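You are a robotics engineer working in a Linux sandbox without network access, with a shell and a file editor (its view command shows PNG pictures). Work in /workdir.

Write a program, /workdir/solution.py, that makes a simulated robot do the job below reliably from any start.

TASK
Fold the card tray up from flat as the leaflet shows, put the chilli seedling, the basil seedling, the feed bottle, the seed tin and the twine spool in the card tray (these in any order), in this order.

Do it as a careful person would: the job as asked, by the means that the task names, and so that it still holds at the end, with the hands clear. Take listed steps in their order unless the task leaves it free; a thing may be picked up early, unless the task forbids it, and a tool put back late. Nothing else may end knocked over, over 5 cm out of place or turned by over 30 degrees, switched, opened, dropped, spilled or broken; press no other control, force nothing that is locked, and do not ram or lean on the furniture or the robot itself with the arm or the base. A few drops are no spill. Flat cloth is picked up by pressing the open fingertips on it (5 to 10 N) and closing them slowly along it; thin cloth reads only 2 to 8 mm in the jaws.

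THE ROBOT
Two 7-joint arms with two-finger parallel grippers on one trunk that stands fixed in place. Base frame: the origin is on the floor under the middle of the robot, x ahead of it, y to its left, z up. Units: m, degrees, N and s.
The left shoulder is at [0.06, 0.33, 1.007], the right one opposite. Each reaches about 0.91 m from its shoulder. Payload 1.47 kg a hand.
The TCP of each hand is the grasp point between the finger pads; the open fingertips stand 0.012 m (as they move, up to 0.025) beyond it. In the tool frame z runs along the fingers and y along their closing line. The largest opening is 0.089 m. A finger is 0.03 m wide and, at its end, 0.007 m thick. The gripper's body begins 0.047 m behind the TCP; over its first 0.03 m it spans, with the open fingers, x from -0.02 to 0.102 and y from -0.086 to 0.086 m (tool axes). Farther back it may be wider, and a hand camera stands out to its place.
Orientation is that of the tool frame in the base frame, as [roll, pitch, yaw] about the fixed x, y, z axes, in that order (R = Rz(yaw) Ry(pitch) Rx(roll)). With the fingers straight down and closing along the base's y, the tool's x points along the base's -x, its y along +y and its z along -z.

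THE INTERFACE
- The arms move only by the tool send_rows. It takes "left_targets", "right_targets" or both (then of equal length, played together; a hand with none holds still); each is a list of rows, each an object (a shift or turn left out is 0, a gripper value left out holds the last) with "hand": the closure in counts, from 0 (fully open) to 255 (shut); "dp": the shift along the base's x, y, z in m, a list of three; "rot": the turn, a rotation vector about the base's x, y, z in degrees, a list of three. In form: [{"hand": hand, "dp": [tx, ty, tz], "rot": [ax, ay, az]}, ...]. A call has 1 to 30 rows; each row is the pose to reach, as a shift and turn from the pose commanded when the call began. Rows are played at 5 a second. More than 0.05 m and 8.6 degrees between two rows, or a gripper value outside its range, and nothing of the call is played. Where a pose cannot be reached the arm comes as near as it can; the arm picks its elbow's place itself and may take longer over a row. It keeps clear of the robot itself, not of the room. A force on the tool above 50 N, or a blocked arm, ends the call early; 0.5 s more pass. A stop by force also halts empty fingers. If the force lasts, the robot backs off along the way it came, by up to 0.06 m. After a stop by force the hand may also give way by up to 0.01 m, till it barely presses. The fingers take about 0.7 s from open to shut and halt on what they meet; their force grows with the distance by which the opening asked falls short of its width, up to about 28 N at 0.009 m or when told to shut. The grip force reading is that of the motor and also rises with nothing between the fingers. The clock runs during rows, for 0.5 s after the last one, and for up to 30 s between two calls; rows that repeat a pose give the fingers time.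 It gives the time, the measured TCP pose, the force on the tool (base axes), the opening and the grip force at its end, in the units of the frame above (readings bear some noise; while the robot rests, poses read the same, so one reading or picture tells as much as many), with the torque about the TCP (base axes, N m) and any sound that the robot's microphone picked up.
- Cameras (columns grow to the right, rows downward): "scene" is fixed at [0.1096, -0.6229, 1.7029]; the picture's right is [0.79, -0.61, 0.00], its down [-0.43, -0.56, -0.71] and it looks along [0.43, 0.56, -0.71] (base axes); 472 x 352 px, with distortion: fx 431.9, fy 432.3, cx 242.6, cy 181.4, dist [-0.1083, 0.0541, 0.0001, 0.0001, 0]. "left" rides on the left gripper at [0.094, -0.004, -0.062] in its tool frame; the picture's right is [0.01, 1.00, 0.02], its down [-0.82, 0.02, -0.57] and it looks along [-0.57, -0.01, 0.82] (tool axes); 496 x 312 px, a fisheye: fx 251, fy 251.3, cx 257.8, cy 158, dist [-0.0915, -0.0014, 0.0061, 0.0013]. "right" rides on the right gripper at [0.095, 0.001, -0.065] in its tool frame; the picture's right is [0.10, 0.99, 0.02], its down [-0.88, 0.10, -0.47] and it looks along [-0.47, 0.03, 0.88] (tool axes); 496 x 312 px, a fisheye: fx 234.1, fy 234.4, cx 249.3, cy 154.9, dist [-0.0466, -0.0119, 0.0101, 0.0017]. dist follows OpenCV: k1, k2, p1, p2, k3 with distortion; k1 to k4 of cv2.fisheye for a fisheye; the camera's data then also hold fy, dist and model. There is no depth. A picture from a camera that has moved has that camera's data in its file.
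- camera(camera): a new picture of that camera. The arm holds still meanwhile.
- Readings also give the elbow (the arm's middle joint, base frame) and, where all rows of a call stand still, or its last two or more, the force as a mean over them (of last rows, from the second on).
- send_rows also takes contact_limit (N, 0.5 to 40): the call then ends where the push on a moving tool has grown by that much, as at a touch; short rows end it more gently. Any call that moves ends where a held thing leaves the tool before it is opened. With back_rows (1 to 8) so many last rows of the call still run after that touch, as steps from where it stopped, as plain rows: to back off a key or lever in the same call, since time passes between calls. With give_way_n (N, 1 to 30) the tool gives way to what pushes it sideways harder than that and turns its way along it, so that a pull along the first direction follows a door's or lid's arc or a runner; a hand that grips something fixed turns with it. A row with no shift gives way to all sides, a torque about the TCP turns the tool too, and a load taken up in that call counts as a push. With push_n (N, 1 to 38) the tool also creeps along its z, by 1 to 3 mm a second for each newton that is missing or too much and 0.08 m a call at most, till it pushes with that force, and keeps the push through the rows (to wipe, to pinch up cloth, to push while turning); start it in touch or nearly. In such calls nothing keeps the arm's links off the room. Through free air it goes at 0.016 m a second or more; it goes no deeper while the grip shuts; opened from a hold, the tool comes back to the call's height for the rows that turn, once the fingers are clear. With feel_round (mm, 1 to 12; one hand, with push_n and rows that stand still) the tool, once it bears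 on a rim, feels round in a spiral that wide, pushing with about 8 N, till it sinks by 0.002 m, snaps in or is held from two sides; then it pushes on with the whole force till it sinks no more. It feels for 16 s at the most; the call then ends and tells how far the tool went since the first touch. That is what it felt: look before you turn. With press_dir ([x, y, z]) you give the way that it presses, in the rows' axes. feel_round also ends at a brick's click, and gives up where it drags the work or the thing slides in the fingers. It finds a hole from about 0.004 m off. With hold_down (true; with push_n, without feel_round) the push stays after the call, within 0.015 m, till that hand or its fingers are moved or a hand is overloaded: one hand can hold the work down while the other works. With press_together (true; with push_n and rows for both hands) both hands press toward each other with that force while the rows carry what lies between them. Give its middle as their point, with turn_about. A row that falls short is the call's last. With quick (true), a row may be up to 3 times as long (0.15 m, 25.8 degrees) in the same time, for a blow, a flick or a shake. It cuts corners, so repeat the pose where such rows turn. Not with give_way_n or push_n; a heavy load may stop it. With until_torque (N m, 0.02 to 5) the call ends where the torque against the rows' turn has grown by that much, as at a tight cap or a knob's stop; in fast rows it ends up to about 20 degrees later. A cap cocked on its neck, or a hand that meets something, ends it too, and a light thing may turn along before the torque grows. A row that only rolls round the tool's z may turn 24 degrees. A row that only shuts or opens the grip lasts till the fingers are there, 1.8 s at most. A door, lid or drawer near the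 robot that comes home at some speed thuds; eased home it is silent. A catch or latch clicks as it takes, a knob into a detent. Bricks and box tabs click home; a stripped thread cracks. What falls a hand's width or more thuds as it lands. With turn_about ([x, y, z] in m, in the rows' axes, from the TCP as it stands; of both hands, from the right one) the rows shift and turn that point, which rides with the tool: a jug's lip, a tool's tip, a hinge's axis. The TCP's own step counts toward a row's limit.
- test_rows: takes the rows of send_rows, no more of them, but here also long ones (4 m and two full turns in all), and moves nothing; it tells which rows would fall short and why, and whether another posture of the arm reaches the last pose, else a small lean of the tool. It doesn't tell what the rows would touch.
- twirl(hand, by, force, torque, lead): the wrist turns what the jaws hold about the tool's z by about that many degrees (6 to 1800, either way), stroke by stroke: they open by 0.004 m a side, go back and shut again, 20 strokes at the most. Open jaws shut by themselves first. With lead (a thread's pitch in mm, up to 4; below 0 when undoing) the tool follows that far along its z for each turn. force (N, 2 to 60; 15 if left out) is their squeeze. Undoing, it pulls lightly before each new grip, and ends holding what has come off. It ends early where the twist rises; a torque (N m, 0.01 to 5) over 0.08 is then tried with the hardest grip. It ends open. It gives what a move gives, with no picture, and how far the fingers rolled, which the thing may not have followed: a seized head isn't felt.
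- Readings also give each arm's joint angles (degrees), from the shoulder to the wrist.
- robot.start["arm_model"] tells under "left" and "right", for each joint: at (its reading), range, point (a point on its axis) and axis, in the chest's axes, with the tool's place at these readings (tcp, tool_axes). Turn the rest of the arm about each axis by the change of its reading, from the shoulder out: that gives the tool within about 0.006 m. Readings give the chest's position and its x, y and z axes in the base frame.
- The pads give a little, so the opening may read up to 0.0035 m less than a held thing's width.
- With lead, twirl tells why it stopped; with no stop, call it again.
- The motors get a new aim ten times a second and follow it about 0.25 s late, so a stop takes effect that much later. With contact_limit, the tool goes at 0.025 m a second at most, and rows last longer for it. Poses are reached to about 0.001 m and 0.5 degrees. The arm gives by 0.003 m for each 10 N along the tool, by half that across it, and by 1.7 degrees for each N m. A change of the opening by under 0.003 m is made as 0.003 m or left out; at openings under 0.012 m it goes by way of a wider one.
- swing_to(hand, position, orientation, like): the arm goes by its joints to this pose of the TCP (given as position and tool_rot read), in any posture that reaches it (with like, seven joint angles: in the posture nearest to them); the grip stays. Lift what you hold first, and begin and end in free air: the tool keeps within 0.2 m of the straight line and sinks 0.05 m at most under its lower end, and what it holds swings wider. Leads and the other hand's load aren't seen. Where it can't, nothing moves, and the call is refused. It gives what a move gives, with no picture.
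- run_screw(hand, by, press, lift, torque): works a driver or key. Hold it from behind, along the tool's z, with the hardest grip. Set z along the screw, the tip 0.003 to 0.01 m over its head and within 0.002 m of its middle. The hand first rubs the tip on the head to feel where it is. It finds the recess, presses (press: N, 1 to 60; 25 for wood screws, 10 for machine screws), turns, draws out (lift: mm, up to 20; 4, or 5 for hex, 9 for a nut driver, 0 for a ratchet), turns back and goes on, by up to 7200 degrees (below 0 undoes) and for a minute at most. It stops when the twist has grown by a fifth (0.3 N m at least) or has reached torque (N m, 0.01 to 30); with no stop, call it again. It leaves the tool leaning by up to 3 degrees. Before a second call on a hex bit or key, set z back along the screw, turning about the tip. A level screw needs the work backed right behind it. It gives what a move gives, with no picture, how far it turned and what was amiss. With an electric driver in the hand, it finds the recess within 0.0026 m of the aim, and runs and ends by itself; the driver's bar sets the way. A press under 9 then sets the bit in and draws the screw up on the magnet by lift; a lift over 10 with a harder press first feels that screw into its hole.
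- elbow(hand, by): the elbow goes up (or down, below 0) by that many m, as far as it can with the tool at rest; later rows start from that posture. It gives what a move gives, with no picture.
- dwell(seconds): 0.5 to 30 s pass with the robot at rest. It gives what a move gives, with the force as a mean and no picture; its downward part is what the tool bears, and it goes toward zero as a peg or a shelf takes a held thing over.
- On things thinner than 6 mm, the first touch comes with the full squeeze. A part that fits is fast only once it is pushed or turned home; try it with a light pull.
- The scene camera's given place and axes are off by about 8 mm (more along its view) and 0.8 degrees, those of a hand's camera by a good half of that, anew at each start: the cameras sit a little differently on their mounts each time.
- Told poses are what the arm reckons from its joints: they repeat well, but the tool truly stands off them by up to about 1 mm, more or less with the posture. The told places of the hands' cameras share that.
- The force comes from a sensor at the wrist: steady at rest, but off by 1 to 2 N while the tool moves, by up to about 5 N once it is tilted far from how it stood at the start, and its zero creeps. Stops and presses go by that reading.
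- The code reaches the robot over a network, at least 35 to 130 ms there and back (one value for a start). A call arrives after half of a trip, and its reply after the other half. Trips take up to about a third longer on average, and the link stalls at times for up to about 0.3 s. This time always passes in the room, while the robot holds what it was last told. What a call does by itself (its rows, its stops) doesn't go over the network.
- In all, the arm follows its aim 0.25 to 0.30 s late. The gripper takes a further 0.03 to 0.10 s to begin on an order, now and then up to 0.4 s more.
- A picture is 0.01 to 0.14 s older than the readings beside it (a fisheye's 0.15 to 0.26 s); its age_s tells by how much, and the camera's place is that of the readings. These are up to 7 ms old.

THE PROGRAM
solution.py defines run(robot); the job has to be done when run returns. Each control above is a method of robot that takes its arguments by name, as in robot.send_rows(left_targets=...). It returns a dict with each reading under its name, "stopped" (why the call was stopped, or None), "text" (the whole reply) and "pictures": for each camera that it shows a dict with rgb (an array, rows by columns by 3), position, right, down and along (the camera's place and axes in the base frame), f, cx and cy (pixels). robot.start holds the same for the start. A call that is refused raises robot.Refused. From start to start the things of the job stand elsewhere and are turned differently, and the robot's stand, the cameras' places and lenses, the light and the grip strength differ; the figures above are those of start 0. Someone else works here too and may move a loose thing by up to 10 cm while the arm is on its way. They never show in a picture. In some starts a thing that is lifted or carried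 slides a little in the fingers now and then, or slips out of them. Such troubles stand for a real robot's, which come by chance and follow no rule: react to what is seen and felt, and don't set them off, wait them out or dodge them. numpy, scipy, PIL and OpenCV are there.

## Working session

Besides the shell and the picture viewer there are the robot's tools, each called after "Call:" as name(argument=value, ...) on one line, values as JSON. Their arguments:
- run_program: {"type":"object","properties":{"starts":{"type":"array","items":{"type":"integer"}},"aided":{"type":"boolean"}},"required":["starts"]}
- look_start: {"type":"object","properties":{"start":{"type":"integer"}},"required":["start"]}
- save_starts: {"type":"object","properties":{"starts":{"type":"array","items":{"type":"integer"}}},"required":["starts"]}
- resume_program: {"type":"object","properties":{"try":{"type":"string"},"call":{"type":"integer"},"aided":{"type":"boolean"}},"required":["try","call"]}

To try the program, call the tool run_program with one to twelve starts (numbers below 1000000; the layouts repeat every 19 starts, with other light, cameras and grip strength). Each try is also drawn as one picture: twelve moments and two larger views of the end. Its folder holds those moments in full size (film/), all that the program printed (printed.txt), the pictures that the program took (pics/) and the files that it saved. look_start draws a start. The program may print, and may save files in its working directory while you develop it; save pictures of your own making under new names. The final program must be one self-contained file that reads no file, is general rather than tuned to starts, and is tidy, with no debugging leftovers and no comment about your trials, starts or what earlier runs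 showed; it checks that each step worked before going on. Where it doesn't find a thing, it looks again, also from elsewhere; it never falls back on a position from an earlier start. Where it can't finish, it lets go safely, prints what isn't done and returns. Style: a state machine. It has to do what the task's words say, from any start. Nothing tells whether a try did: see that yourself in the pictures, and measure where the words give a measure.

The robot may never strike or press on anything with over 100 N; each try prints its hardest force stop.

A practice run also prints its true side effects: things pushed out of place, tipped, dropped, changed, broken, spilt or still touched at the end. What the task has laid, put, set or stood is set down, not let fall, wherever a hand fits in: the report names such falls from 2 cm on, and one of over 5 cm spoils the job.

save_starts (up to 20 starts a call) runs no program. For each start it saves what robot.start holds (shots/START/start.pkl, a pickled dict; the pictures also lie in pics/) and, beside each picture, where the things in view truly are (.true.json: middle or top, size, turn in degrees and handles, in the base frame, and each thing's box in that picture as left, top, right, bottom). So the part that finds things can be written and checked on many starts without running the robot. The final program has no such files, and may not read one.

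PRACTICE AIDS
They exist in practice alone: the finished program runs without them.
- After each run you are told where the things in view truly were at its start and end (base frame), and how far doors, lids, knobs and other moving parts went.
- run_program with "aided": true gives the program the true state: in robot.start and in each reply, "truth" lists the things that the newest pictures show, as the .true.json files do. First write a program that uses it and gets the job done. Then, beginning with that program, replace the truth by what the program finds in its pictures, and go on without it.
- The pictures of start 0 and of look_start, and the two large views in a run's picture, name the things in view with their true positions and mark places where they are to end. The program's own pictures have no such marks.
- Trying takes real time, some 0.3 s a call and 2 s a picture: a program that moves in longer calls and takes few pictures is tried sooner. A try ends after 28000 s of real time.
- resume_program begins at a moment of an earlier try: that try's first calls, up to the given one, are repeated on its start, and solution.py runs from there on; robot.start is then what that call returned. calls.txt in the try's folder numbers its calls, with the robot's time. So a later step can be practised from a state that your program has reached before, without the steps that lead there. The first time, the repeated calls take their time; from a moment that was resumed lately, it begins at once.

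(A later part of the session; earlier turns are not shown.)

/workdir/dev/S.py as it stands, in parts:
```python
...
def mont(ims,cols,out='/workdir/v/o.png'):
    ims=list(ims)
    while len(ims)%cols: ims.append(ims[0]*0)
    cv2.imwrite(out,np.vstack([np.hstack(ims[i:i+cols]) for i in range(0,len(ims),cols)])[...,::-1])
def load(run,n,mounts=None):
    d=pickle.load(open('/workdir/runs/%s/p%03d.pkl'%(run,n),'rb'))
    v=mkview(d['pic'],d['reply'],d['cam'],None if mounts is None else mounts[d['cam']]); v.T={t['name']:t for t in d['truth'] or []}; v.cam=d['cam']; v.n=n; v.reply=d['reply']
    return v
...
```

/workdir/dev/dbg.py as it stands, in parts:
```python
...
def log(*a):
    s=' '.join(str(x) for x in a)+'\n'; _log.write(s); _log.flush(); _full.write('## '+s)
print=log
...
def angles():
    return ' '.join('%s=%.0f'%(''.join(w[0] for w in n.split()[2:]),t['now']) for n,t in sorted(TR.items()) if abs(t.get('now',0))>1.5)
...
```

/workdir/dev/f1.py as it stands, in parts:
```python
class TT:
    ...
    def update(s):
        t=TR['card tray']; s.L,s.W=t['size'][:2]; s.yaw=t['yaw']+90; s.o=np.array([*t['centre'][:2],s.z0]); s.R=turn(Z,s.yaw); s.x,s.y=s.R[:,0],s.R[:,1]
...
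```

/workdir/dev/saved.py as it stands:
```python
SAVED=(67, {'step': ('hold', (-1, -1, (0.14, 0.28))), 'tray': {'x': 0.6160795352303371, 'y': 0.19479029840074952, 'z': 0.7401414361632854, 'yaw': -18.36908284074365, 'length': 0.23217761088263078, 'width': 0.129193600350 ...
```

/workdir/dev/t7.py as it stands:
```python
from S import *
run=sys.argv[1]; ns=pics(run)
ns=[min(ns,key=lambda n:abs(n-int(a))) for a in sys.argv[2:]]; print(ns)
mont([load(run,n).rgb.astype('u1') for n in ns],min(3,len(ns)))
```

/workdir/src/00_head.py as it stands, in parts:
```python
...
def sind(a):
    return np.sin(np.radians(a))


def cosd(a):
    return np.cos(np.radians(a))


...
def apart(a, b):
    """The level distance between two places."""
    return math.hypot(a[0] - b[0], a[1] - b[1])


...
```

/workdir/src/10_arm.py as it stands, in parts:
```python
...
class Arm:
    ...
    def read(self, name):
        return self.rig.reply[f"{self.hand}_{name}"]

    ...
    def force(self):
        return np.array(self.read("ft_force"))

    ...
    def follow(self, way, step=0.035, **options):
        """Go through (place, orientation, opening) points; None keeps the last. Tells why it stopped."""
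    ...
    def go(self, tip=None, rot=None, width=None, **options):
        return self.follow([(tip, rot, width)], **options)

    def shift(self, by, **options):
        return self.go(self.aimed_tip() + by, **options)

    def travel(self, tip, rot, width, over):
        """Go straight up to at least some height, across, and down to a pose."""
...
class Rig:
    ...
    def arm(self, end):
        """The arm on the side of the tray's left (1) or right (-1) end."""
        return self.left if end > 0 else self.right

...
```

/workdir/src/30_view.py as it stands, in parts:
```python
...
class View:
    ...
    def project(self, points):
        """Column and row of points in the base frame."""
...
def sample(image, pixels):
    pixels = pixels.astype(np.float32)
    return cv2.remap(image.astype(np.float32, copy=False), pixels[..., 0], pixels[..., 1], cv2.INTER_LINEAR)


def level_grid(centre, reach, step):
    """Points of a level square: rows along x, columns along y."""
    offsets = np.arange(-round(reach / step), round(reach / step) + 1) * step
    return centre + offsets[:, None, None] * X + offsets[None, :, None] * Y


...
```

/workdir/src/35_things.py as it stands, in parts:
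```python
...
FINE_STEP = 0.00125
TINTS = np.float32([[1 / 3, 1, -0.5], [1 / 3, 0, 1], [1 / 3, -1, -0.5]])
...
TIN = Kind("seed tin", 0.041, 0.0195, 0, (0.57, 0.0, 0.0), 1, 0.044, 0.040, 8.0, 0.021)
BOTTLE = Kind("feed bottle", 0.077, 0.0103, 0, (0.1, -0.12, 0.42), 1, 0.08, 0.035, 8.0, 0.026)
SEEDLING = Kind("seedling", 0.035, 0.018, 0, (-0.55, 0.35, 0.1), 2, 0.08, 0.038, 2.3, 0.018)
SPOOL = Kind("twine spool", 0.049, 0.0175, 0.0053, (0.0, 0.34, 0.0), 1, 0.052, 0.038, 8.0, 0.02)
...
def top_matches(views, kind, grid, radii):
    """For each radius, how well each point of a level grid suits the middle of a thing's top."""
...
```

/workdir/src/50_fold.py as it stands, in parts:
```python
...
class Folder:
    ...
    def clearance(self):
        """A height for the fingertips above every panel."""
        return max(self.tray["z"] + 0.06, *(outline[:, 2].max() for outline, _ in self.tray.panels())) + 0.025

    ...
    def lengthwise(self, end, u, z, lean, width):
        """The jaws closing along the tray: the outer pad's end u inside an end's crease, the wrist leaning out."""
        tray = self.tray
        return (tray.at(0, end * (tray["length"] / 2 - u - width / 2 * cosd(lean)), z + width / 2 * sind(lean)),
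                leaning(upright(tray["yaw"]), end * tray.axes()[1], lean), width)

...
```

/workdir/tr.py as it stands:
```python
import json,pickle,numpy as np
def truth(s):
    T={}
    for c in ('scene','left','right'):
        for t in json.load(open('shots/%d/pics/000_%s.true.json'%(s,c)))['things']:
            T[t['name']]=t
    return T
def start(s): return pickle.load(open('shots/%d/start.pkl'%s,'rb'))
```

```bash
cd /workdir && dev/fl 036_start0 282 288; grep -n "^245 " runs/036_start4/full.txt | cut -c1-500; python3 - <<'EOF'
import pickle
for n in (241,):
    d=pickle.load(open('/workdir/runs/036_start4/p%03d.pkl'%n,'rb'))['reply']
    print({k:v for k,v in d.items() if k.startswith('left')})
EOF
cat > dev/x1.py <<'EOF'
def trial(j):
    f=j.folder; end=-1; arm=j.rig.arm(end); h=j.tray['height']
    def outer(u,z,lean,width): return f.lengthwise(end,u,z,lean,width)
    def inner(u,z,lean,width): return outer(u-width*cosd(lean),z-width*sind(lean),lean,width)
    def s(tag): log('[%d]'%NC[0],tag,'F',arm.force(),'w',arm.read('width'),'g',arm.read('finger_force'),'L',j.rig.arm(-end).force(),' '.join(a for a in angles().split() if a[0]!='l'))
    arm.travel(*inner(-0.11,0.055,0,0),f.clearance())
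    arm.follow([inner(-0.055,0.065,15,0),inner(-0.025,h+0.018,25,0)],step=0.01); s('up')
    for a in range(0,111,22):
        arm.follow([inner(0.018*sind(a)-0.002,h+0.002+0.018*cosd(a),25,0.024)],step=0.004); s(a)
    for p in (outer(-0.002,h-0.02,12,0.024),outer(-0.002,h-0.028,0,0.024)):
        arm.follow([p],step=0.004); s('dn')
    for z,width in ((h-0.028,0.04),(0.011,0.04),(0.011,0.026),(0.016,0.01)):
        arm.follow([outer(-0.002,z,0,width)],step=0.004); s((z,width))
    arm.go(width=0); s('sq')
    for i in range(3): arm.shift(-0.003*Z,step=0.002); s('drag')
EOF
dev/sv 036_start0 282; dev/mk dev/saved.py dev/j.py dev/x1.py
```

```text
283 right t=610.0 p[0.5717 0.0485 0.7943] F[-0.2, -0.4, 0.4] w0.0 g23.1 | bw=77 fw=92 lbe=94 lfe=95 rbe=93 rfe=94 riw=3 row=39 rwt=16 [0.638, 0.264, 0.742] -107.0 t0 
284 right t=612.8 p[0.5973 0.1291 0.8123] F[-0.5, -1.0, 0.1] w0.0 g23.0 | bw=77 fw=92 lbe=94 lfe=95 rbe=93 rfe=94 riw=4 row=72 rwt=18 [0.638, 0.264, 0.742] -107.0 t0 
285 right t=617.9 p[0.6082 0.1652 0.7883] F[-6.5, -4.3, 21.0] w0.0304 g11.8 | bw=77 fw=92 lbe=94 lfe=95 rbe=95 rfe=109 riw=68 row=91 rwt=57 [0.638, 0.264, 0.742] -107.0 t0 
286 right t=619.8 p[0.6085 0.166  0.7766] F[3.1, 1.4, 6.1] w0.0393 g3.0 | bw=77 fw=92 lbe=94 lfe=95 rbe=89 rfe=94 riw=78 row=88 rwt=63 [0.638, 0.264, 0.742] -107.0 t0 
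287 right t=621.1 p[0.6071 0.1617 0.7757] F[-7.1, -10.2, 11.4] w0.0203 g9.3 | bw=82 fw=92 lbe=94 lfe=95 rbe=92 rfe=95 riw=100 row=91 rwt=60 [0.638, 0.264, 0.742] -107.0 t0 
288 right t=624.4 p[0.6047 0.1634 0.8102] F[-0.3, -0.5, 0.7] w0.0299 g0.0 | bw=83 fw=92 lbe=94 lfe=95 rbe=89 rfe=92 riw=65 row=66 rwt=36 [0.638, 0.265, 0.742] -107.0 t0 
268:245 send_rows right t=508.7 p[0.4094 0.2076 0.7539] F[0.7, 0.1, 0.9] w0.0109 g2.5 q[52 46  7 81 -7 53 59] | bw=92 fw=92 lbe=95 lfe=94 rbe=90 rfe=90 riw=112 row=90 rwt=65 [0.406, 0.313, 0.74] -88.0 t0 ['stopped in row 16 (left hand): the force on the tool passed its limit at 50 N (the readings are from after the stop); the commanded pose is now the measured one']
{'left_position': [0.4035, 0.3647, 0.7674], 'left_tool_rot': [178.8, 12.1, 91.7], 'left_ft_force': [0.4, 0.0, 27.7], 'left_mean force': [0.2, 0.07, 27.77], 'left_still pressing with': 28, 'left_ft_torque': [0.29, 0.09, -0.01], 'left_width': 0.0, 'left_finger_force': 21.7, 'left_joint angles': [-2.5, 3.0, -6.6, 153.0, 28.3, 27.3, 57.1], 'left_elbow': [0.127, 0.339, 1.2969]}
('roll_end', (-1,))
```

Call:
resume_program(try="036_start0", call=282, aided=true)

```text
start 0: the program ran to its end; ended at 634 s after 18 calls; force stops 0; side effects: order tray is still touched; order tray right side is still touched; order tray right inner is still touched; picture: runs/037_start0/film.png
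truly, at the start (base frame, m): card tray middle [0.674, 0.212, 0.742], turned -115.0 degrees; chilli seedling middle [0.533, -0.104, 0.788], turned -71.0 degrees; card tray inside top [0.677, 0.211, 0.743], turned -115.0 degrees; basil seedling middle [0.546, -0.194, 0.788], turned -173.0 degrees; feed bottle middle [0.67, -0.109, 0.787], turned 93.0 degrees; seed tin middle [0.594, -0.126, 0.768], turned -28.0 degrees; twine spool middle [0.62, -0.201, 0.774], turned 152.0 degrees; card tray right front ear middle [0.532, 0.122, 0.742], turned to 0.0 degrees (shut 90.0, open 0.0); card tray front wall middle [0.59, 0.251, 0.742], turned to 0.0 degrees (shut 90.0, open 0.0); card tray right outer wall middle [0.614, 0.081, 0.742], turned to 0.0 degrees (shut 90.0, open 0.0); card tray right wall top middle [0.601, 0.053, 0.742], turned to 0.0 degrees (shut 90.0, open 0.0); card tray right inner wall middle [0.588, 0.026, 0.742], turned to 0.0 degrees (shut 90.0, open 0.0); card tray right back ear middle [0.697, 0.046, 0.742], turned to 0.0 degrees (shut 90.0, open 0.0); seed cloth middle [0.708, -0.396, 0.765], its own corners [[0.617, -0.353, 0.754], [0.682, -0.398, 0.741], [0.794, -0.435, 0.741], [0.711, -0.355, 0.779]], 14% lying open; card tray left front ear middle [0.651, 0.379, 0.742], turned to 0.0 degrees (shut 90.0, open 0.0); card tray back wall middle [0.758, 0.174, 0.742], turned to 0.0 degrees (shut 90.0, open 0.0)
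truly, at the end (base frame, m): card tray middle [0.637, 0.259, 0.742], turned -107.0 degrees; chilli seedling middle [0.533, -0.104, 0.788], turned -71.0 degrees; card tray inside top [0.64, 0.258, 0.743], turned -107.0 degrees; basil seedling middle [0.546, -0.194, 0.788], turned -173.0 degrees; feed bottle middle [0.67, -0.109, 0.787], turned 93.0 degrees; seed tin middle [0.594, -0.126, 0.768], turned -28.0 degrees; twine spool middle [0.62, -0.201, 0.774], turned 152.0 degrees; card tray right wall top middle [0.603, 0.151, 0.798], turned to 69.4 degrees (shut 90.0, open 0.0); card tray right inner wall middle [0.604, 0.155, 0.772], turned to 109.4 degrees (shut 90.0, open 0.0); card tray right outer wall middle [0.602, 0.148, 0.77], turned to 89.8 degrees (shut 90.0, open 0.0); card tray right front ear middle [0.57, 0.162, 0.768], turned to 89.6 degrees (shut 90.0, open 0.0); card tray right back ear middle [0.641, 0.14, 0.771], turned to 89.6 degrees (shut 90.0, open 0.0); card tray left front ear middle [0.636, 0.375, 0.768], turned to 94.5 degrees (shut 90.0, open 0.0); card tray left back ear middle [0.707, 0.354, 0.771], turned to 94.1 degrees (shut 90.0, open 0.0); card tray front wall middle [0.576, 0.278, 0.77], turned to 91.4 degrees (shut 90.0, open 0.0); card tray left outer wall middle [0.679, 0.397, 0.742], turned to 0.0 degrees (shut 90.0, open 0.0)
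truly, parts that move: card tray right front ear turns from 90 (shut) to 0 (open) degrees: 0 at the start, -69.9 to 171.4 on the way, 89.6 at the end; card tray front wall turns from 90 (shut) to 0 (open) degrees: 0 at the start, 0 to 158.4 on the way, 91.4 at the end; card tray right outer wall turns from 90 (shut) to 0 (open) degrees: 0 at the start, 0 to 90.9 on the way, 89.8 at the end; card tray right wall top turns from 90 (shut) to 0 (open) degrees: 0 at the start, 0 to 76.7 on the way, 69.4 at the end; card tray right inner wall turns from 90 (shut) to 0 (open) degrees: 0 at the start, -1 to 109.4 on the way, 109.4 at the end; card tray right back ear turns from 90 (shut) to 0 (open) degrees: 0 at the start, -69.3 to 170.8 on the way, 89.6 at the end; card tray left front ear turns from 90 (shut) to 0 (open) degrees: 0 at the start, -69.9 to 172 on the way, 94.5 at the end; card tray back wall turns from 90 (shut) to 0 (open) degrees: 0 at the start, 0 to 158.2 on the way, 83.5 at the end
```

```bash
cd /workdir; cat $(ls -d runs/* | tail -1)/log.txt | cut -c1-170
```

```text
[284] up F [-0.4 -1.1  1.2] w 0.0 g 22.9 L [-1.   0.2 27.2] bw=77 fw=92 rbe=93 rfe=94 riw=5 row=72 rwt=17
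[285] 0 F [-0.9 -0.9  0.4] w 0.0244 g 0.1 L [-1.1  0.2 27. ] bw=77 fw=92 rbe=93 rfe=94 riw=6 row=87 rwt=18
[286] 22 F [-1.  -1.7  1.8] w 0.0244 g 0.0 L [-0.8  0.2 26.9] bw=77 fw=92 rbe=93 rfe=94 riw=6 row=91 rwt=21
[287] 44 F [-0.4 -2.6  3.6] w 0.0244 g 0.1 L [-1.   0.3 26.9] bw=77 fw=92 rbe=93 rfe=94 riw=10 row=91 rwt=30
[288] 66 F [-1.3 -2.4  5.3] w 0.0247 g 0.5 L [-0.5  0.1 26.4] bw=77 fw=92 rbe=94 rfe=95 riw=13 row=91 rwt=43
[289] 88 F [-1.6 -2.1  6.1] w 0.0247 g 0.5 L [-0.7  0.2 26.9] bw=77 fw=92 rbe=98 rfe=95 riw=13 row=91 rwt=63
[290] 110 F [-2.5 -2.4 10.6] w 0.0252 g 1.2 L [-0.5  0.1 26.6] bw=77 fw=92 rbe=98 rfe=94 riw=17 row=90 rwt=67
[291] dn F [-5.7 -5.5 18.5] w 0.0276 g 8.8 L [-1.   0.3 27.7] bw=77 fw=92 rbe=98 rfe=98 riw=34 row=91 rwt=64
[292] dn F [-4.7 -3.8 19.1] w 0.0289 g 10.4 L [-0.9  0.2 28. ] bw=77 fw=92 rbe=94 rfe=103 riw=72 row=91 rwt=60
[293] (0.02713588773409858, 0.04) F [0.2 2.4 0.9] w 0.0333 g 1.2 L [-2.   0.1 28.9] bw=83 fw=92 rbe=89 rfe=94 riw=74 row=87 rwt=69
[294] (0.011, 0.04) F [0.1 0.9 1.6] w 0.0328 g 1.0 L [-2.1 -0.1 28.9] bw=83 fw=92 rbe=89 rfe=93 riw=80 row=88 rwt=77
[295] (0.011, 0.026) F [ 0.3  2.1 -0.3] w 0.026 g 0.9 L [-2.3  0.2 29. ] bw=84 fw=91 rbe=90 rfe=90 riw=93 row=89 rwt=76
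[296] (0.016, 0.01) F [ 2.2  9.5 -0.9] w 0.0125 g 5.5 L [-2.4 -1.2 27.8] bw=84 fw=91 rbe=90 rfe=90 riw=108 row=90 rwt=70
[297] sq F [ 6.5 13.1  0.2] w 0.0104 g 28.1 L [-2.4 -2.7 28.2] bw=84 fw=91 rbe=90 rfe=90 riw=109 row=90 rwt=69
[298] drag F [ 4.  10.8  3.8] w 0.0104 g 27.7 L [-2.3 -2.5 28. ] bw=84 fw=91 rbe=90 rfe=90 riw=109 row=90 rwt=69
[299] drag F [2.  9.1 7.8] w 0.0104 g 28.0 L [-1.7 -2.4 27.5] bw=84 fw=91 rbe=90 rfe=90 riw=109 row=90 rwt=69
[300] drag F [-0.2  7.3 11.7] w 0.0104 g 27.7 L [-1.6 -2.3 27.4] bw=84 fw=91 rbe=90 rfe=90 riw=109 row=90 rwt=69
```

```bash
cd /workdir && dev/fl 036_start0 222 235 's/l[bf]e=[0-9]* //g'; dev/fl 036_start0 250 258 's/l[bf]e=[0-9]* //g'; sed -n '229,234p' runs/036_start0/calls.txt; dev/sv 036_start13 264; dev/mk dev/saved.py dev/j.py dev/x1.py
```

```text
223 right t=487.8 p[0.5512 0.21   0.7795] F[0.1, -0.4, 0.3] w0.0395 g0.0 q[ 42  59   8  56  -4  58 155] | bw=77 fw=78 rbe=93 rfe=94 [0.637, 0.264, 0.742] -107.0 t0 
224 right t=491.0 p[0.5717 0.2038 0.7801] F[-1.4, -0.4, 1.1] w0.04 g0.5 q[ 41  63   8  49  -4  61 153] | bw=77 fw=92 rbe=93 rfe=94 [0.637, 0.264, 0.742] -107.0 t0 ["stopped in row 13 (right hand): tou
225 right t=492.9 p[0.5571 0.2079 0.8194] F[-0.2, -0.2, 0.2] w0.0395 g0.0 q[ 42  58   8  52  -3  63 154] | bw=77 fw=92 rbe=93 rfe=94 [0.637, 0.264, 0.742] -107.0 t0 
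226 right t=496.3 p[0.5766 0.1008 0.9198] F[0.0, 0.2, 0.3] w0.0889 g0.1 q[ 30  47  19  55 -14  80  60] | bw=77 fw=92 rbe=93 rfe=94 [0.637, 0.264, 0.742] -107.0 t0 
227 dwell right t=497.4 p[0.5772 0.1008 0.9202] F[-0.2, 0.0, 0.5] w0.0889 g0.0 q[ 30  48  19  55 -14  80  60] | bw=77 fw=92 rbe=93 rfe=94 [0.637, 0.264, 0.742] -107.0 t0 
229 right t=500.4 p[0.6105 0.1241 0.8869] F[-0.2, -0.2, 0.4] w0.0692 g0.1 q[36 70 12 18 -9 91 86] | bw=77 fw=92 rbe=93 rfe=94 [0.637, 0.264, 0.742] -107.0 t0 
230 right t=502.9 p[0.6139 0.1292 0.8734] F[0.0, -0.1, 0.5] w0.0692 g0.1 q[37 68  6 24 -3 86 93] | bw=77 fw=92 rbe=93 rfe=94 [0.637, 0.264, 0.742] -107.0 t0 
231 right t=504.7 p[0.6134 0.1291 0.8678] F[-0.1, -0.4, 0.3] w0.0889 g0.2 q[37 64  5 34 -2 81 93] | bw=77 fw=92 rbe=93 rfe=94 [0.637, 0.264, 0.742] -107.0 t0 
232 right t=505.7 p[0.6126 0.1282 0.8916] F[-0.1, -0.3, 0.7] w0.0889 g0.0 q[38 70  5 19 -2 90 93] | bw=77 fw=92 rbe=93 rfe=94 [0.637, 0.264, 0.742] -107.0 t0 
233 left t=507.0 p[0.6539 0.315  0.746 ] F[-3.1, 0.5, 8.4] w0.0 g22.0 q[-2 41  0 92 16 52 60] | bw=77 fw=92 rbe=93 rfe=94 [0.638, 0.264, 0.742] -107.0 t0 
234 left t=510.9 p[0.4198 0.4802 0.9366] F[0.4, 0.2, -0.5] w0.0 g22.6 q[-10 -15 -11 133  -4  62  71] | bw=77 fw=92 rbe=93 rfe=94 [0.637, 0.264, 0.742] -107.0 t0 
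235 left t=514.5 p[0.6668 0.3173 0.9197] F[0.6, 0.7, -0.7] w0.0884 g0.0 q[  0  29   2  84  -1  68 -13] | bw=77 fw=92 rbe=93 rfe=94 [0.637, 0.264, 0.742] -107.0 t0 
251 right t=550.6 p[0.6142 0.1365 0.8768] F[0.1, 0.2, 0.2] w0.0601 g0.1 q[ 38  71   5  17  -3  89 146] | bw=77 fw=92 rbe=93 rfe=94 [0.638, 0.264, 0.742] -107.0 t0 
252 right t=554.1 p[0.6185 0.1418 0.8606] F[-0.5, -0.4, 0.7] w0.0601 g0.1 q[ 38  72   6  19  -3  86 146] | bw=77 fw=92 rbe=93 rfe=94 [0.638, 0.264, 0.742] -107.0 t0 
253 right t=555.1 p[0.621  0.1445 0.8543] F[-0.3, 0.0, 0.3] w0.0601 g0.1 q[ 38  73   6  18  -3  85 146] | bw=77 fw=92 rbe=93 rfe=94 [0.638, 0.264, 0.742] -107.0 t0 
254 right t=556.0 p[0.6221 0.1447 0.8502] F[0.0, -0.2, 0.4] w0.0601 g0.1 q[ 38  71   6  23  -3  82 146] | bw=77 fw=92 rbe=93 rfe=94 [0.638, 0.264, 0.742] -107.0 t0 
255 right t=556.9 p[0.621  0.1435 0.86  ] F[-0.1, 0.1, 0.4] w0.0601 g0.0 q[ 38  68   5  26  -2  81 146] | bw=77 fw=92 rbe=93 rfe=94 [0.638, 0.264, 0.742] -107.0 t0 
256 dwell right t=558.0 p[0.6211 0.1438 0.8605] F[-0.2, -0.1, 0.4] w0.0601 g0.1 q[ 38  68   5  26  -2  81 146] | bw=77 fw=92 rbe=93 rfe=94 [0.638, 0.264, 0.742] -107.0 t0 
258 right t=562.8 p[0.566  0.0308 0.7467] F[0.0, -0.2, 0.4] w0.0 g22.3 q[ 22  44  17  88 -15  50  61] | bw=77 fw=92 rbe=93 rfe=94 [0.638, 0.264, 0.742] -107.0 t0 
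229 500.4 s send_rows
230 502.9 s send_rows
231 504.7 s send_rows
232 505.7 s send_rows
233 507.0 s send_rows
234 510.9 s send_rows
('roll_end', (-1,))
```

Call:
resume_program(try="036_start13", call=264, aided=true)

```text
start 13: the program ran to its end; ended at 571 s after 18 calls; force stops 0; side effects: order tray is still touched; order tray right side is still touched; order tray right inner is still touched; picture: runs/038_start13/film.png
truly, at the start (base frame, m): card tray middle [0.363, 0.24, 0.74], turned -112.0 degrees; chilli seedling middle [0.363, -0.068, 0.783], turned 40.0 degrees; card tray inside top [0.367, 0.238, 0.742], turned -112.0 degrees; basil seedling middle [0.4, -0.149, 0.783], turned 53.0 degrees; feed bottle middle [0.537, -0.066, 0.785], turned -114.0 degrees; seed tin middle [0.442, -0.082, 0.767], turned 41.0 degrees; twine spool middle [0.495, -0.152, 0.77], turned -29.0 degrees; parts board middle [0.448, -0.109, 0.743], turned -88.0 degrees; card tray back wall middle [0.454, 0.203, 0.74], turned to 0.0 degrees (shut 90.0, open 0.0); card tray left back ear middle [0.507, 0.335, 0.74], turned to 0.0 degrees (shut 90.0, open 0.0); card tray left outer wall middle [0.418, 0.372, 0.74], turned to 0.0 degrees (shut 90.0, open 0.0); card tray left wall top middle [0.43, 0.401, 0.74], turned to 0.0 degrees (shut 90.0, open 0.0); card tray front wall middle [0.273, 0.278, 0.74], turned to 0.0 degrees (shut 90.0, open 0.0); card tray right back ear middle [0.398, 0.072, 0.74], turned to 0.0 degrees (shut 90.0, open 0.0); card tray right outer wall middle [0.309, 0.108, 0.74], turned to 0.0 degrees (shut 90.0, open 0.0); card tray left inner wall middle [0.441, 0.429, 0.74], turned to 0.0 degrees (shut 90.0, open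 0.0)
truly, at the end (base frame, m): card tray middle [0.409, 0.293, 0.74], turned -89.0 degrees; chilli seedling middle [0.363, -0.068, 0.783], turned 40.0 degrees; card tray inside top [0.413, 0.293, 0.742], turned -89.0 degrees; basil seedling middle [0.4, -0.149, 0.783], turned 53.0 degrees; feed bottle middle [0.537, -0.066, 0.785], turned -114.0 degrees; seed tin middle [0.442, -0.082, 0.767], turned 41.0 degrees; twine spool middle [0.495, -0.152, 0.77], turned -29.0 degrees; card tray right inner wall middle [0.411, 0.185, 0.771], turned to 113.9 degrees (shut 90.0, open 0.0); card tray right outer wall middle [0.411, 0.179, 0.768], turned to 90.3 degrees (shut 90.0, open 0.0); card tray right wall top middle [0.411, 0.182, 0.798], turned to 66.0 degrees (shut 90.0, open 0.0); card tray right front ear middle [0.373, 0.181, 0.766], turned to 89.8 degrees (shut 90.0, open 0.0); card tray right back ear middle [0.449, 0.183, 0.766], turned to 89.8 degrees (shut 90.0, open 0.0); card tray left back ear middle [0.445, 0.403, 0.766], turned to 94.2 degrees (shut 90.0, open 0.0); card tray left front ear middle [0.368, 0.401, 0.766], turned to 94.4 degrees (shut 90.0, open 0.0); card tray left outer wall middle [0.406, 0.436, 0.74], turned to 0.2 degrees (shut 90.0, open 0.0); card tray back wall middle [0.478, 0.294, 0.768], turned to 91.4 degrees (shut 90.0, open 0.0)
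truly, parts that move: card tray back wall turns from 90 (shut) to 0 (open) degrees: 0 at the start, 0 to 159.5 on the way, 91.4 at the end; card tray left back ear turns from 90 (shut) to 0 (open) degrees: 0 at the start, -73.8 to 172 on the way, 94.2 at the end; card tray left outer wall turns from 90 (shut) to 0 (open) degrees: 0 at the start, 0 to 0.2 on the way, 0.2 at the end; card tray left wall top turns from 90 (shut) to 0 (open) degrees: 0 at the start, 0 to 0 on the way, -0 at the end; card tray front wall turns from 90 (shut) to 0 (open) degrees: 0 at the start, 0 to 160.3 on the way, 91.9 at the end; card tray right back ear turns from 90 (shut) to 0 (open) degrees: 0 at the start, -73.8 to 168.7 on the way, 89.8 at the end; card tray right outer wall turns from 90 (shut) to 0 (open) degrees: 0 at the start, 0 to 90.5 on the way, 90.3 at the end; card tray left inner wall turns from 90 (shut) to 0 (open) degrees: 0 at the start, 0 to 0 on the way, 0 at the end
```

```bash
cd /workdir; cat $(ls -d runs/* | tail -1)/log.txt | cut -c1-170
```

```text
[266] up F [ 0.6 -0.3  0. ] w 0.0 g 22.3 L [-1.4  1.1 28.3] bw=92 fw=92 rbe=92 rfe=93 riw=4 row=73 rwt=16
[267] 0 F [ 0.1 -1.2  0. ] w 0.0235 g 0.1 L [-1.2  0.8 28. ] bw=92 fw=92 rbe=92 rfe=93 riw=5 row=87 rwt=19
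[268] 22 F [-0.1 -1.8  1. ] w 0.0235 g 0.0 L [-0.9  1.2 27.2] bw=92 fw=92 rbe=92 rfe=93 riw=6 row=90 rwt=22
[269] 44 F [-0.6 -2.5  3.5] w 0.0239 g 0.0 L [-1.3  0.9 28. ] bw=92 fw=92 rbe=92 rfe=93 riw=10 row=90 rwt=32
[270] 66 F [-0.4 -2.1  5.5] w 0.0239 g 0.3 L [-0.9  0.9 28.1] bw=92 fw=92 rbe=92 rfe=93 riw=12 row=90 rwt=46
[271] 88 F [-1.8 -2.5  6.4] w 0.0239 g 0.6 L [-0.8  1.1 27.7] bw=92 fw=92 rbe=92 rfe=93 riw=12 row=90 rwt=65
[272] 110 F [-2.4 -2.7 11. ] w 0.0244 g 1.5 L [-1.   1.2 27.6] bw=92 fw=92 rbe=92 rfe=93 riw=18 row=90 rwt=68
[273] dn F [-4.3 -6.7 16.7] w 0.0275 g 6.9 L [-0.1  1.2 26.5] bw=92 fw=92 rbe=92 rfe=93 riw=48 row=90 rwt=70
  [274] right ['stopped in row 3 (right hand): the held thing left the tool; the commanded pose is now the measured one']
[274] dn F [ 1.2 -0.2  0.4] w 0.0252 g 2.7 L [-1.1  1.1 28. ] bw=92 fw=92 rbe=92 rfe=93 riw=76 row=89 rwt=74
[275] (0.02804804639428943, 0.04) F [ 0.8 -0.8  2.1] w 0.0403 g 1.4 L [-1.2  1.1 27.9] bw=92 fw=92 rbe=92 rfe=93 riw=67 row=89 rwt=68
[276] (0.011, 0.04) F [0.5 0.  1.7] w 0.0403 g 2.3 L [-0.9  0.9 27.9] bw=92 fw=92 rbe=92 rfe=93 riw=72 row=89 rwt=72
[277] (0.011, 0.026) F [-0.4 -1.4  0.3] w 0.026 g 2.9 L [-1.1  1.1 28.1] bw=92 fw=92 rbe=92 rfe=93 riw=99 row=89 rwt=62
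  [278] right ['stopped in row 4 (right hand): the held thing left the tool; the commanded pose is now the measured one']
[278] (0.016, 0.01) F [ 0.9 -0.7 -2.7] w 0.0105 g 2.6 L [-1.2  0.9 28.2] bw=91 fw=92 rbe=90 rfe=90 riw=113 row=90 rwt=65
[279] sq F [-0.7 -2.7  1.4] w 0.0092 g 28.1 L [-1.2  1.1 27.8] bw=91 fw=92 rbe=90 rfe=90 riw=114 row=90 rwt=66
[280] drag F [-2.6 -5.4  6.9] w 0.0092 g 28.3 L [-1.   1.1 27.8] bw=91 fw=92 rbe=90 rfe=90 riw=114 row=90 rwt=66
[281] drag F [-4.4 -7.8 11.4] w 0.0092 g 28.1 L [-0.7  1.3 27.5] bw=91 fw=92 rbe=90 rfe=90 riw=114 row=90 rwt=66
[282] drag F [ -6.1 -11.2  17.2] w 0.0092 g 27.4 L [-0.7  1.4 27.4] bw=91 fw=92 rbe=90 rfe=90 riw=114 row=90 rwt=66
```

```bash
cd /workdir && dev/fl 036_start16 394 406 's/q\[.*t0//'; dev/fl 036_start16 437 450 's/q\[.*t0//'; dev/fl 036_start16 499 512 's/q\[.*t0//';  python3 dev/t7.py 036_start16 453 456 459 515 518 521
```

```text
394 right t=808.2 p[ 0.3615 -0.0978  0.8321] F[0.2, -0.7, -0.2] w0.0531 g0.1  
395 right t=813.0 p[ 0.3615 -0.0973  0.7517] F[0.4, -0.8, -0.1] w0.0531 g0.0  
396 right t=814.2 p[ 0.3617 -0.0976  0.7515] F[0.3, -0.7, -0.1] w0.0412 g0.1  
397 right t=815.2 p[ 0.361  -0.0974  0.7521] F[0.5, -0.8, -0.5] w0.038 g0.0  
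398 right t=816.2 p[ 0.361  -0.0974  0.7517] F[0.4, -0.7, -0.5] w0.034 g0.1  
399 right t=817.7 p[ 0.3611 -0.0974  0.7518] F[0.5, -1.0, -0.6] w0.0313 g2.3  ['stopped in row 2 (right hand): the held thing left the tool
400 right t=819.3 p[ 0.3609 -0.0973  0.7714] F[0.2, -0.8, -0.5] w0.0313 g1.2  
401 right t=821.1 p[ 0.361  -0.0975  0.8527] F[0.3, -1.0, -0.4] w0.0313 g1.2  
402 right t=824.5 p[0.477  0.1273 0.8523] F[0.8, -0.9, -0.3] w0.0313 g0.9  
403 right t=826.9 p[0.4758 0.1276 0.7699] F[0.6, -0.9, -0.4] w0.0313 g1.0  
404 right t=830.4 p[0.4765 0.1276 0.7458] F[0.2, -1.0, -0.3] w0.0313 g0.8  ["stopped in row 14 (right hand): touch
405 right t=831.8 p[0.4761 0.1279 0.746 ] F[0.5, -0.9, -0.1] w0.046 g0.1  
406 right t=833.8 p[0.4767 0.1277 0.8501] F[0.3, -0.8, -0.4] w0.046 g0.1  
437 right t=898.8 p[ 0.3785 -0.1925  0.8323] F[0.5, -0.5, -0.4] w0.0545 g0.0  
438 right t=902.8 p[ 0.3787 -0.1929  0.7505] F[0.5, -0.5, -0.2] w0.0545 g0.0  
439 right t=904.8 p[ 0.378  -0.1924  0.7509] F[0.4, -0.8, -0.3] w0.0405 g0.0  
440 right t=905.8 p[ 0.3782 -0.1924  0.7506] F[0.3, -0.7, -0.3] w0.0375 g0.1  
441 right t=906.8 p[ 0.3782 -0.1924  0.7504] F[0.4, -0.7, -0.3] w0.0345 g0.1  
442 right t=907.8 p[ 0.378  -0.1923  0.7509] F[0.5, -0.6, -0.5] w0.0308 g1.6  
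443 right t=909.0 p[ 0.378  -0.1923  0.7509] F[0.4, -0.6, -0.3] w0.0283 g3.6  
444 right t=910.6 p[ 0.3787 -0.1927  0.7703] F[0.3, -0.8, -0.6] w0.0283 g3.7  
445 right t=912.5 p[ 0.3785 -0.193   0.8527] F[0.6, -0.8, -0.7] w0.0283 g3.3  
446 right t=916.7 p[0.4144 0.1415 0.8524] F[0.3, -0.7, -0.4] w0.0283 g3.8  
447 right t=919.3 p[0.4135 0.1412 0.7703] F[0.7, -0.7, -0.5] w0.0283 g3.4  
448 right t=922.9 p[0.4143 0.1414 0.7456] F[1.0, -0.7, 0.1] w0.0283 g3.6  ["stopped in row 14 (right hand): touch
449 right t=924.4 p[0.4138 0.1416 0.746 ] F[0.7, -0.7, -0.1] w0.0465 g0.0  
450 right t=926.5 p[0.4141 0.1414 0.8493] F[0.4, -0.6, -0.4] w0.0465 g0.0  
499 right t=1028.9 p[ 0.5163 -0.1268  0.8321] F[0.6, -0.8, -0.3] w0.0508 g0.1  
500 right t=1032.5 p[ 0.5171 -0.1269  0.7609] F[0.9, -1.0, -0.4] w0.0508 g0.1  
501 right t=1033.9 p[ 0.5172 -0.1271  0.7617] F[0.7, -0.7, -0.3] w0.038 g0.0  
502 right t=1034.9 p[ 0.5172 -0.1271  0.7614] F[0.7, -0.7, -0.3] w0.0347 g0.1  
503 right t=1035.9 p[ 0.5173 -0.127   0.7612] F[0.6, -0.6, -0.3] w0.0313 g0.5  
504 right t=1037.1 p[ 0.5173 -0.127   0.7612] F[0.6, -0.6, -0.1] w0.0308 g8.1  
505 right t=1038.7 p[ 0.5169 -0.127   0.7811] F[0.5, -0.8, -0.6] w0.0308 g8.2  
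506 right t=1040.5 p[ 0.5166 -0.1272  0.861 ] F[0.8, -0.9, -1.0] w0.0308 g8.1  
507 right t=1044.2 p[0.4129 0.1419 0.8605] F[0.4, -0.4, -0.7] w0.0308 g8.6  
508 right t=1046.6 p[0.414  0.1451 0.7868] F[0.2, 0.0, 11.7] w0.0308 g8.5  
509 right t=1047.6 p[0.4143 0.1461 0.7891] F[0.5, -0.9, 5.4] w0.0308 g7.8  ["stopped in row 2 (right hand): touch
510 right t=1048.4 p[0.4143 0.1459 0.7886] F[0.6, -0.7, 4.8] w0.0308 g8.2  
511 right t=1050.9 p[0.414  0.1463 0.7889] F[0.4, -0.6, 5.6] w0.0423 g0.1  
512 right t=1052.5 p[0.414  0.1446 0.846 ] F[1.1, -0.3, -0.1] w0.0423 g0.5  
[453, 456, 459, 515, 518, 521]
```

View /workdir/v/o.png

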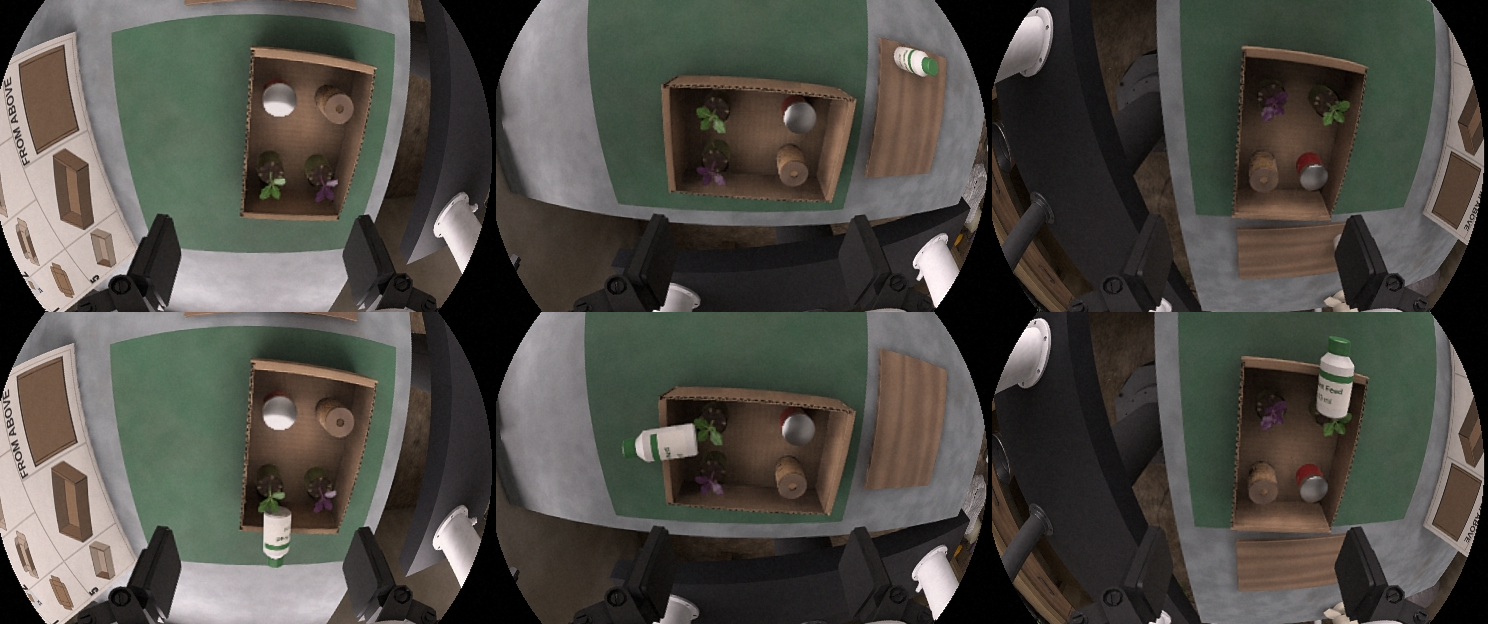

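```bash
cd /workdir && cat > dev/t14.py <<'EOF'
import S
from S import *
def mounts(run):
    f=sorted(glob.glob('/workdir/runs/%s/j*.pkl'%run))[-1]; return {k:np.array(v) for k,v in pickle.load(open(f,'rb'))['mounts'].items()}
NAMES={'chilli seedling':SEEDLING,'basil seedling':SEEDLING,'feed bottle':BOTTLE,'seed tin':TIN,'twine spool':SPOOL}
if __name__=='__main__':
  for run,ns in (('036_start16',(453,456,459)),('036_start16',(409,412,415)),('036_start16',(316,319,322)),('033_start3',(481,484,487)),('033_start3',(390,393,396))):
    M=mounts(run); vs=[load(run,n,M) for n in ns]; T={}
    for v in vs: T.update(v.T)
    print(run,ns)
    for name,k in NAMES.items():
        if name not in T: continue
        t=T[name]; top=np.r_[t['centre'][:2],t['foot_top_z'][0]+k.top*t['size'][2]/k.height]
        g=level_grid(top,0.04,FINE_STEP); c=np.linalg.norm(g-top,axis=2)
        m=np.array([top_matches(vs,k,g+dz*Z,k.radius*np.linspace(.86,1.1,7)) for dz in(-.003,0,.003)])[...,c<0.005]
        cols=np.concatenate([((sample(v.logs,v.project(g))-v.exposure)@TINTS)[c<0.8*k.radius] for v in vs])
        lk=np.exp(-0.5*(((cols-k.colour)/[0.35,0.22,0.2])**2).sum(1)).mean()*2.5
        print('  %-16s size %s m%.2f r%d like %.2f'%(name,t['size'],m.max(),m.max((0,2)).argmax(),lk),np.percentile(cols,[25,50,75],axis=0).T.round(2).tolist())
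EOF
python3 dev/t14.py
```

```text
036_start16 (453, 456, 459)
  chilli seedling  size [0.033, 0.034, 0.07] m0.23 r1 like 1.41 [[-0.78, -0.65, -0.36], [0.36, 0.39, 0.43], [-0.04, -0.01, 0.17]]
  basil seedling   size [0.033, 0.034, 0.07] m0.20 r0 like 1.09 [[-0.82, -0.7, -0.51], [0.29, 0.37, 0.41], [-0.2, -0.07, -0.04]]
  feed bottle      size [0.032, 0.032, 0.075] m0.12 r3 like 0.67 [[-4.66, -0.71, 0.1], [0.0, 0.01, 0.08], [-0.01, 0.0, 0.39]]
  seed tin         size [0.037, 0.037, 0.038] m0.80 r3 like 1.35 [[0.06, 0.22, 0.42], [0.07, 0.09, 0.11], [-0.03, -0.02, -0.02]]
  twine spool      size [0.035, 0.035, 0.048] m0.62 r2 like 2.24 [[-0.04, 0.03, 0.09], [0.36, 0.38, 0.4], [-0.05, -0.04, -0.03]]
036_start16 (409, 412, 415)
  chilli seedling  size [0.033, 0.034, 0.07] m0.24 r1 like 1.40 [[-0.8, -0.66, -0.37], [0.36, 0.39, 0.43], [-0.04, -0.01, 0.15]]
  basil seedling   size [0.033, 0.034, 0.07] m0.48 r1 like 0.90 [[-4.66, -0.44, -0.28], [0.0, 0.3, 0.39], [-0.05, 0.0, 0.0]]
  feed bottle      size [0.032, 0.032, 0.075] m0.13 r3 like 0.67 [[-4.66, -0.68, 0.1], [0.0, 0.01, 0.06], [-0.0, 0.0, 0.4]]
  seed tin         size [0.037, 0.037, 0.038] m0.79 r3 like 1.34 [[0.07, 0.22, 0.41], [0.08, 0.09, 0.11], [-0.03, -0.02, -0.02]]
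  twine spool      size [0.035, 0.035, 0.048] m0.63 r2 like 2.22 [[-0.05, 0.03, 0.09], [0.35, 0.38, 0.4], [-0.05, -0.04, -0.03]]
036_start16 (316, 319, 322)
  chilli seedling  size [0.033, 0.034, 0.07] m0.49 r2 like 1.58 [[-0.62, -0.54, -0.34], [0.35, 0.38, 0.41], [-0.04, -0.01, 0.11]]
  basil seedling   size [0.033, 0.034, 0.07] m0.46 r2 like 1.48 [[-0.61, -0.54, -0.43], [0.33, 0.37, 0.4], [-0.09, -0.06, -0.03]]
  feed bottle      size [0.032, 0.032, 0.075] m0.79 r0 like 1.70 [[0.0, 0.02, 0.26], [-0.01, 0.0, 0.02], [0.19, 0.43, 0.45]]
  seed tin         size [0.037, 0.037, 0.038] m0.79 r3 like 1.55 [[0.11, 0.29, 0.58], [0.05, 0.07, 0.08], [-0.03, -0.02, -0.02]]
  twine spool      size [0.035, 0.035, 0.048] m0.59 r1 like 2.27 [[-0.07, -0.01, 0.05], [0.35, 0.37, 0.4], [-0.05, -0.04, -0.03]]
033_start3 (481, 484, 487)
  chilli seedling  size [0.039, 0.04, 0.081] m0.46 r6 like 0.98 [[-4.75, -0.43, -0.34], [0.0, 0.33, 0.37], [-0.06, 0.0, 0.0]]
  basil seedling   size [0.039, 0.04, 0.081] m0.46 r6 like 1.02 [[-0.48, -0.4, -0.24], [0.21, 0.32, 0.36], [-0.24, -0.09, -0.08]]
  feed bottle      size [0.035, 0.035, 0.078] m0.00 r1 like 0.65 [[-4.75, -0.77, 0.18], [0.0, 0.0, 0.05], [-0.03, 0.0, 0.35]]
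  seed tin         size [0.041, 0.041, 0.043] m0.96 r5 like 1.73 [[0.78, 0.8, 0.94], [0.02, 0.03, 0.04], [-0.05, -0.05, -0.03]]
  twine spool      size [0.038, 0.038, 0.051] m0.77 r4 like 2.16 [[0.0, 0.07, 0.16], [0.32, 0.35, 0.36], [-0.07, -0.07, -0.06]]
033_start3 (390, 393, 396)
  chilli seedling  size [0.039, 0.04, 0.081] m0.55 r6 like 1.40 [[-0.51, -0.42, -0.2], [0.32, 0.34, 0.37], [-0.07, -0.04, 0.14]]
  basil seedling   size [0.039, 0.04, 0.081] m0.51 r6 like 1.25 [[-0.55, -0.49, -0.38], [0.28, 0.34, 0.36], [-0.13, -0.08, -0.07]]
  feed bottle      size [0.035, 0.035, 0.078] m0.78 r5 like 1.86 [[0.15, 0.16, 0.19], [-0.02, -0.01, -0.01], [0.27, 0.32, 0.36]]
  seed tin         size [0.041, 0.041, 0.043] m0.95 r5 like 2.23 [[0.67, 0.69, 0.76], [0.02, 0.03, 0.04], [-0.05, -0.04, -0.01]]
  twine spool      size [0.038, 0.038, 0.051] m0.72 r4 like 2.21 [[-0.04, 0.05, 0.13], [0.32, 0.34, 0.36], [-0.07, -0.06, -0.06]]
```

```bash
cd /workdir && cat > dev/t15.py <<'EOF'
from t14 import *
ims=[]
for run,ns in (('036_start16',(453,456,459)),('033_start3',(481,484,487))):
    M=mounts(run); vs=[load(run,n,M) for n in ns]; T={}
    for v in vs: T.update(v.T)
    c=np.array(T['card tray']['centre'])
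    for z in (0.034,0.052,0.06,0.068):
        g=level_grid(c+z*Z,0.11,FINE_STEP)
        G=np.array([(sample(v.logs,v.project(g))@TINTS)[...,2] for v in vs]); G-=np.median(G[:,60:116,40:136],axis=(1,2))[:,None,None]
        leaf=np.median(np.abs(G),0)>0.07
        rgb=np.mean([sample(v.rgb,v.project(g)) for v in vs],0)*1.6
        rgb[leaf&~ndimage.binary_erosion(leaf)]=255
        ims.append(cv2.resize(rgb.clip(0,255).astype('u1'),None,fx=2,fy=2,interpolation=cv2.INTER_NEAREST))
        print(run,z,[(n[:5],round(float(leaf[np.linalg.norm((g-T[n]['centre'])[...,:2],axis=2)<0.014].mean()),2)) for n in NAMES if apart(T[n]['centre'],c)<0.1])
mont(ims,4)
EOF
python3 dev/t15.py
```

```text
036_start16 0.034 [('chill', 0.31), ('basil', 0.25), ('seed ', 0.0), ('twine', 0.0)]
036_start16 0.052 [('chill', 0.82), ('basil', 0.8), ('seed ', 0.0), ('twine', 0.0)]
036_start16 0.06 [('chill', 0.87), ('basil', 0.85), ('seed ', 0.0), ('twine', 0.0)]
036_start16 0.068 [('chill', 0.86), ('basil', 0.82), ('seed ', 0.0), ('twine', 0.0)]
033_start3 0.034 [('basil', 0.23), ('seed ', 0.0), ('twine', 0.0)]
033_start3 0.052 [('basil', 0.71), ('seed ', 0.0), ('twine', 0.0)]
033_start3 0.06 [('basil', 0.82), ('seed ', 0.0), ('twine', 0.0)]
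033_start3 0.068 [('basil', 0.84), ('seed ', 0.0), ('twine', 0.0)]
```

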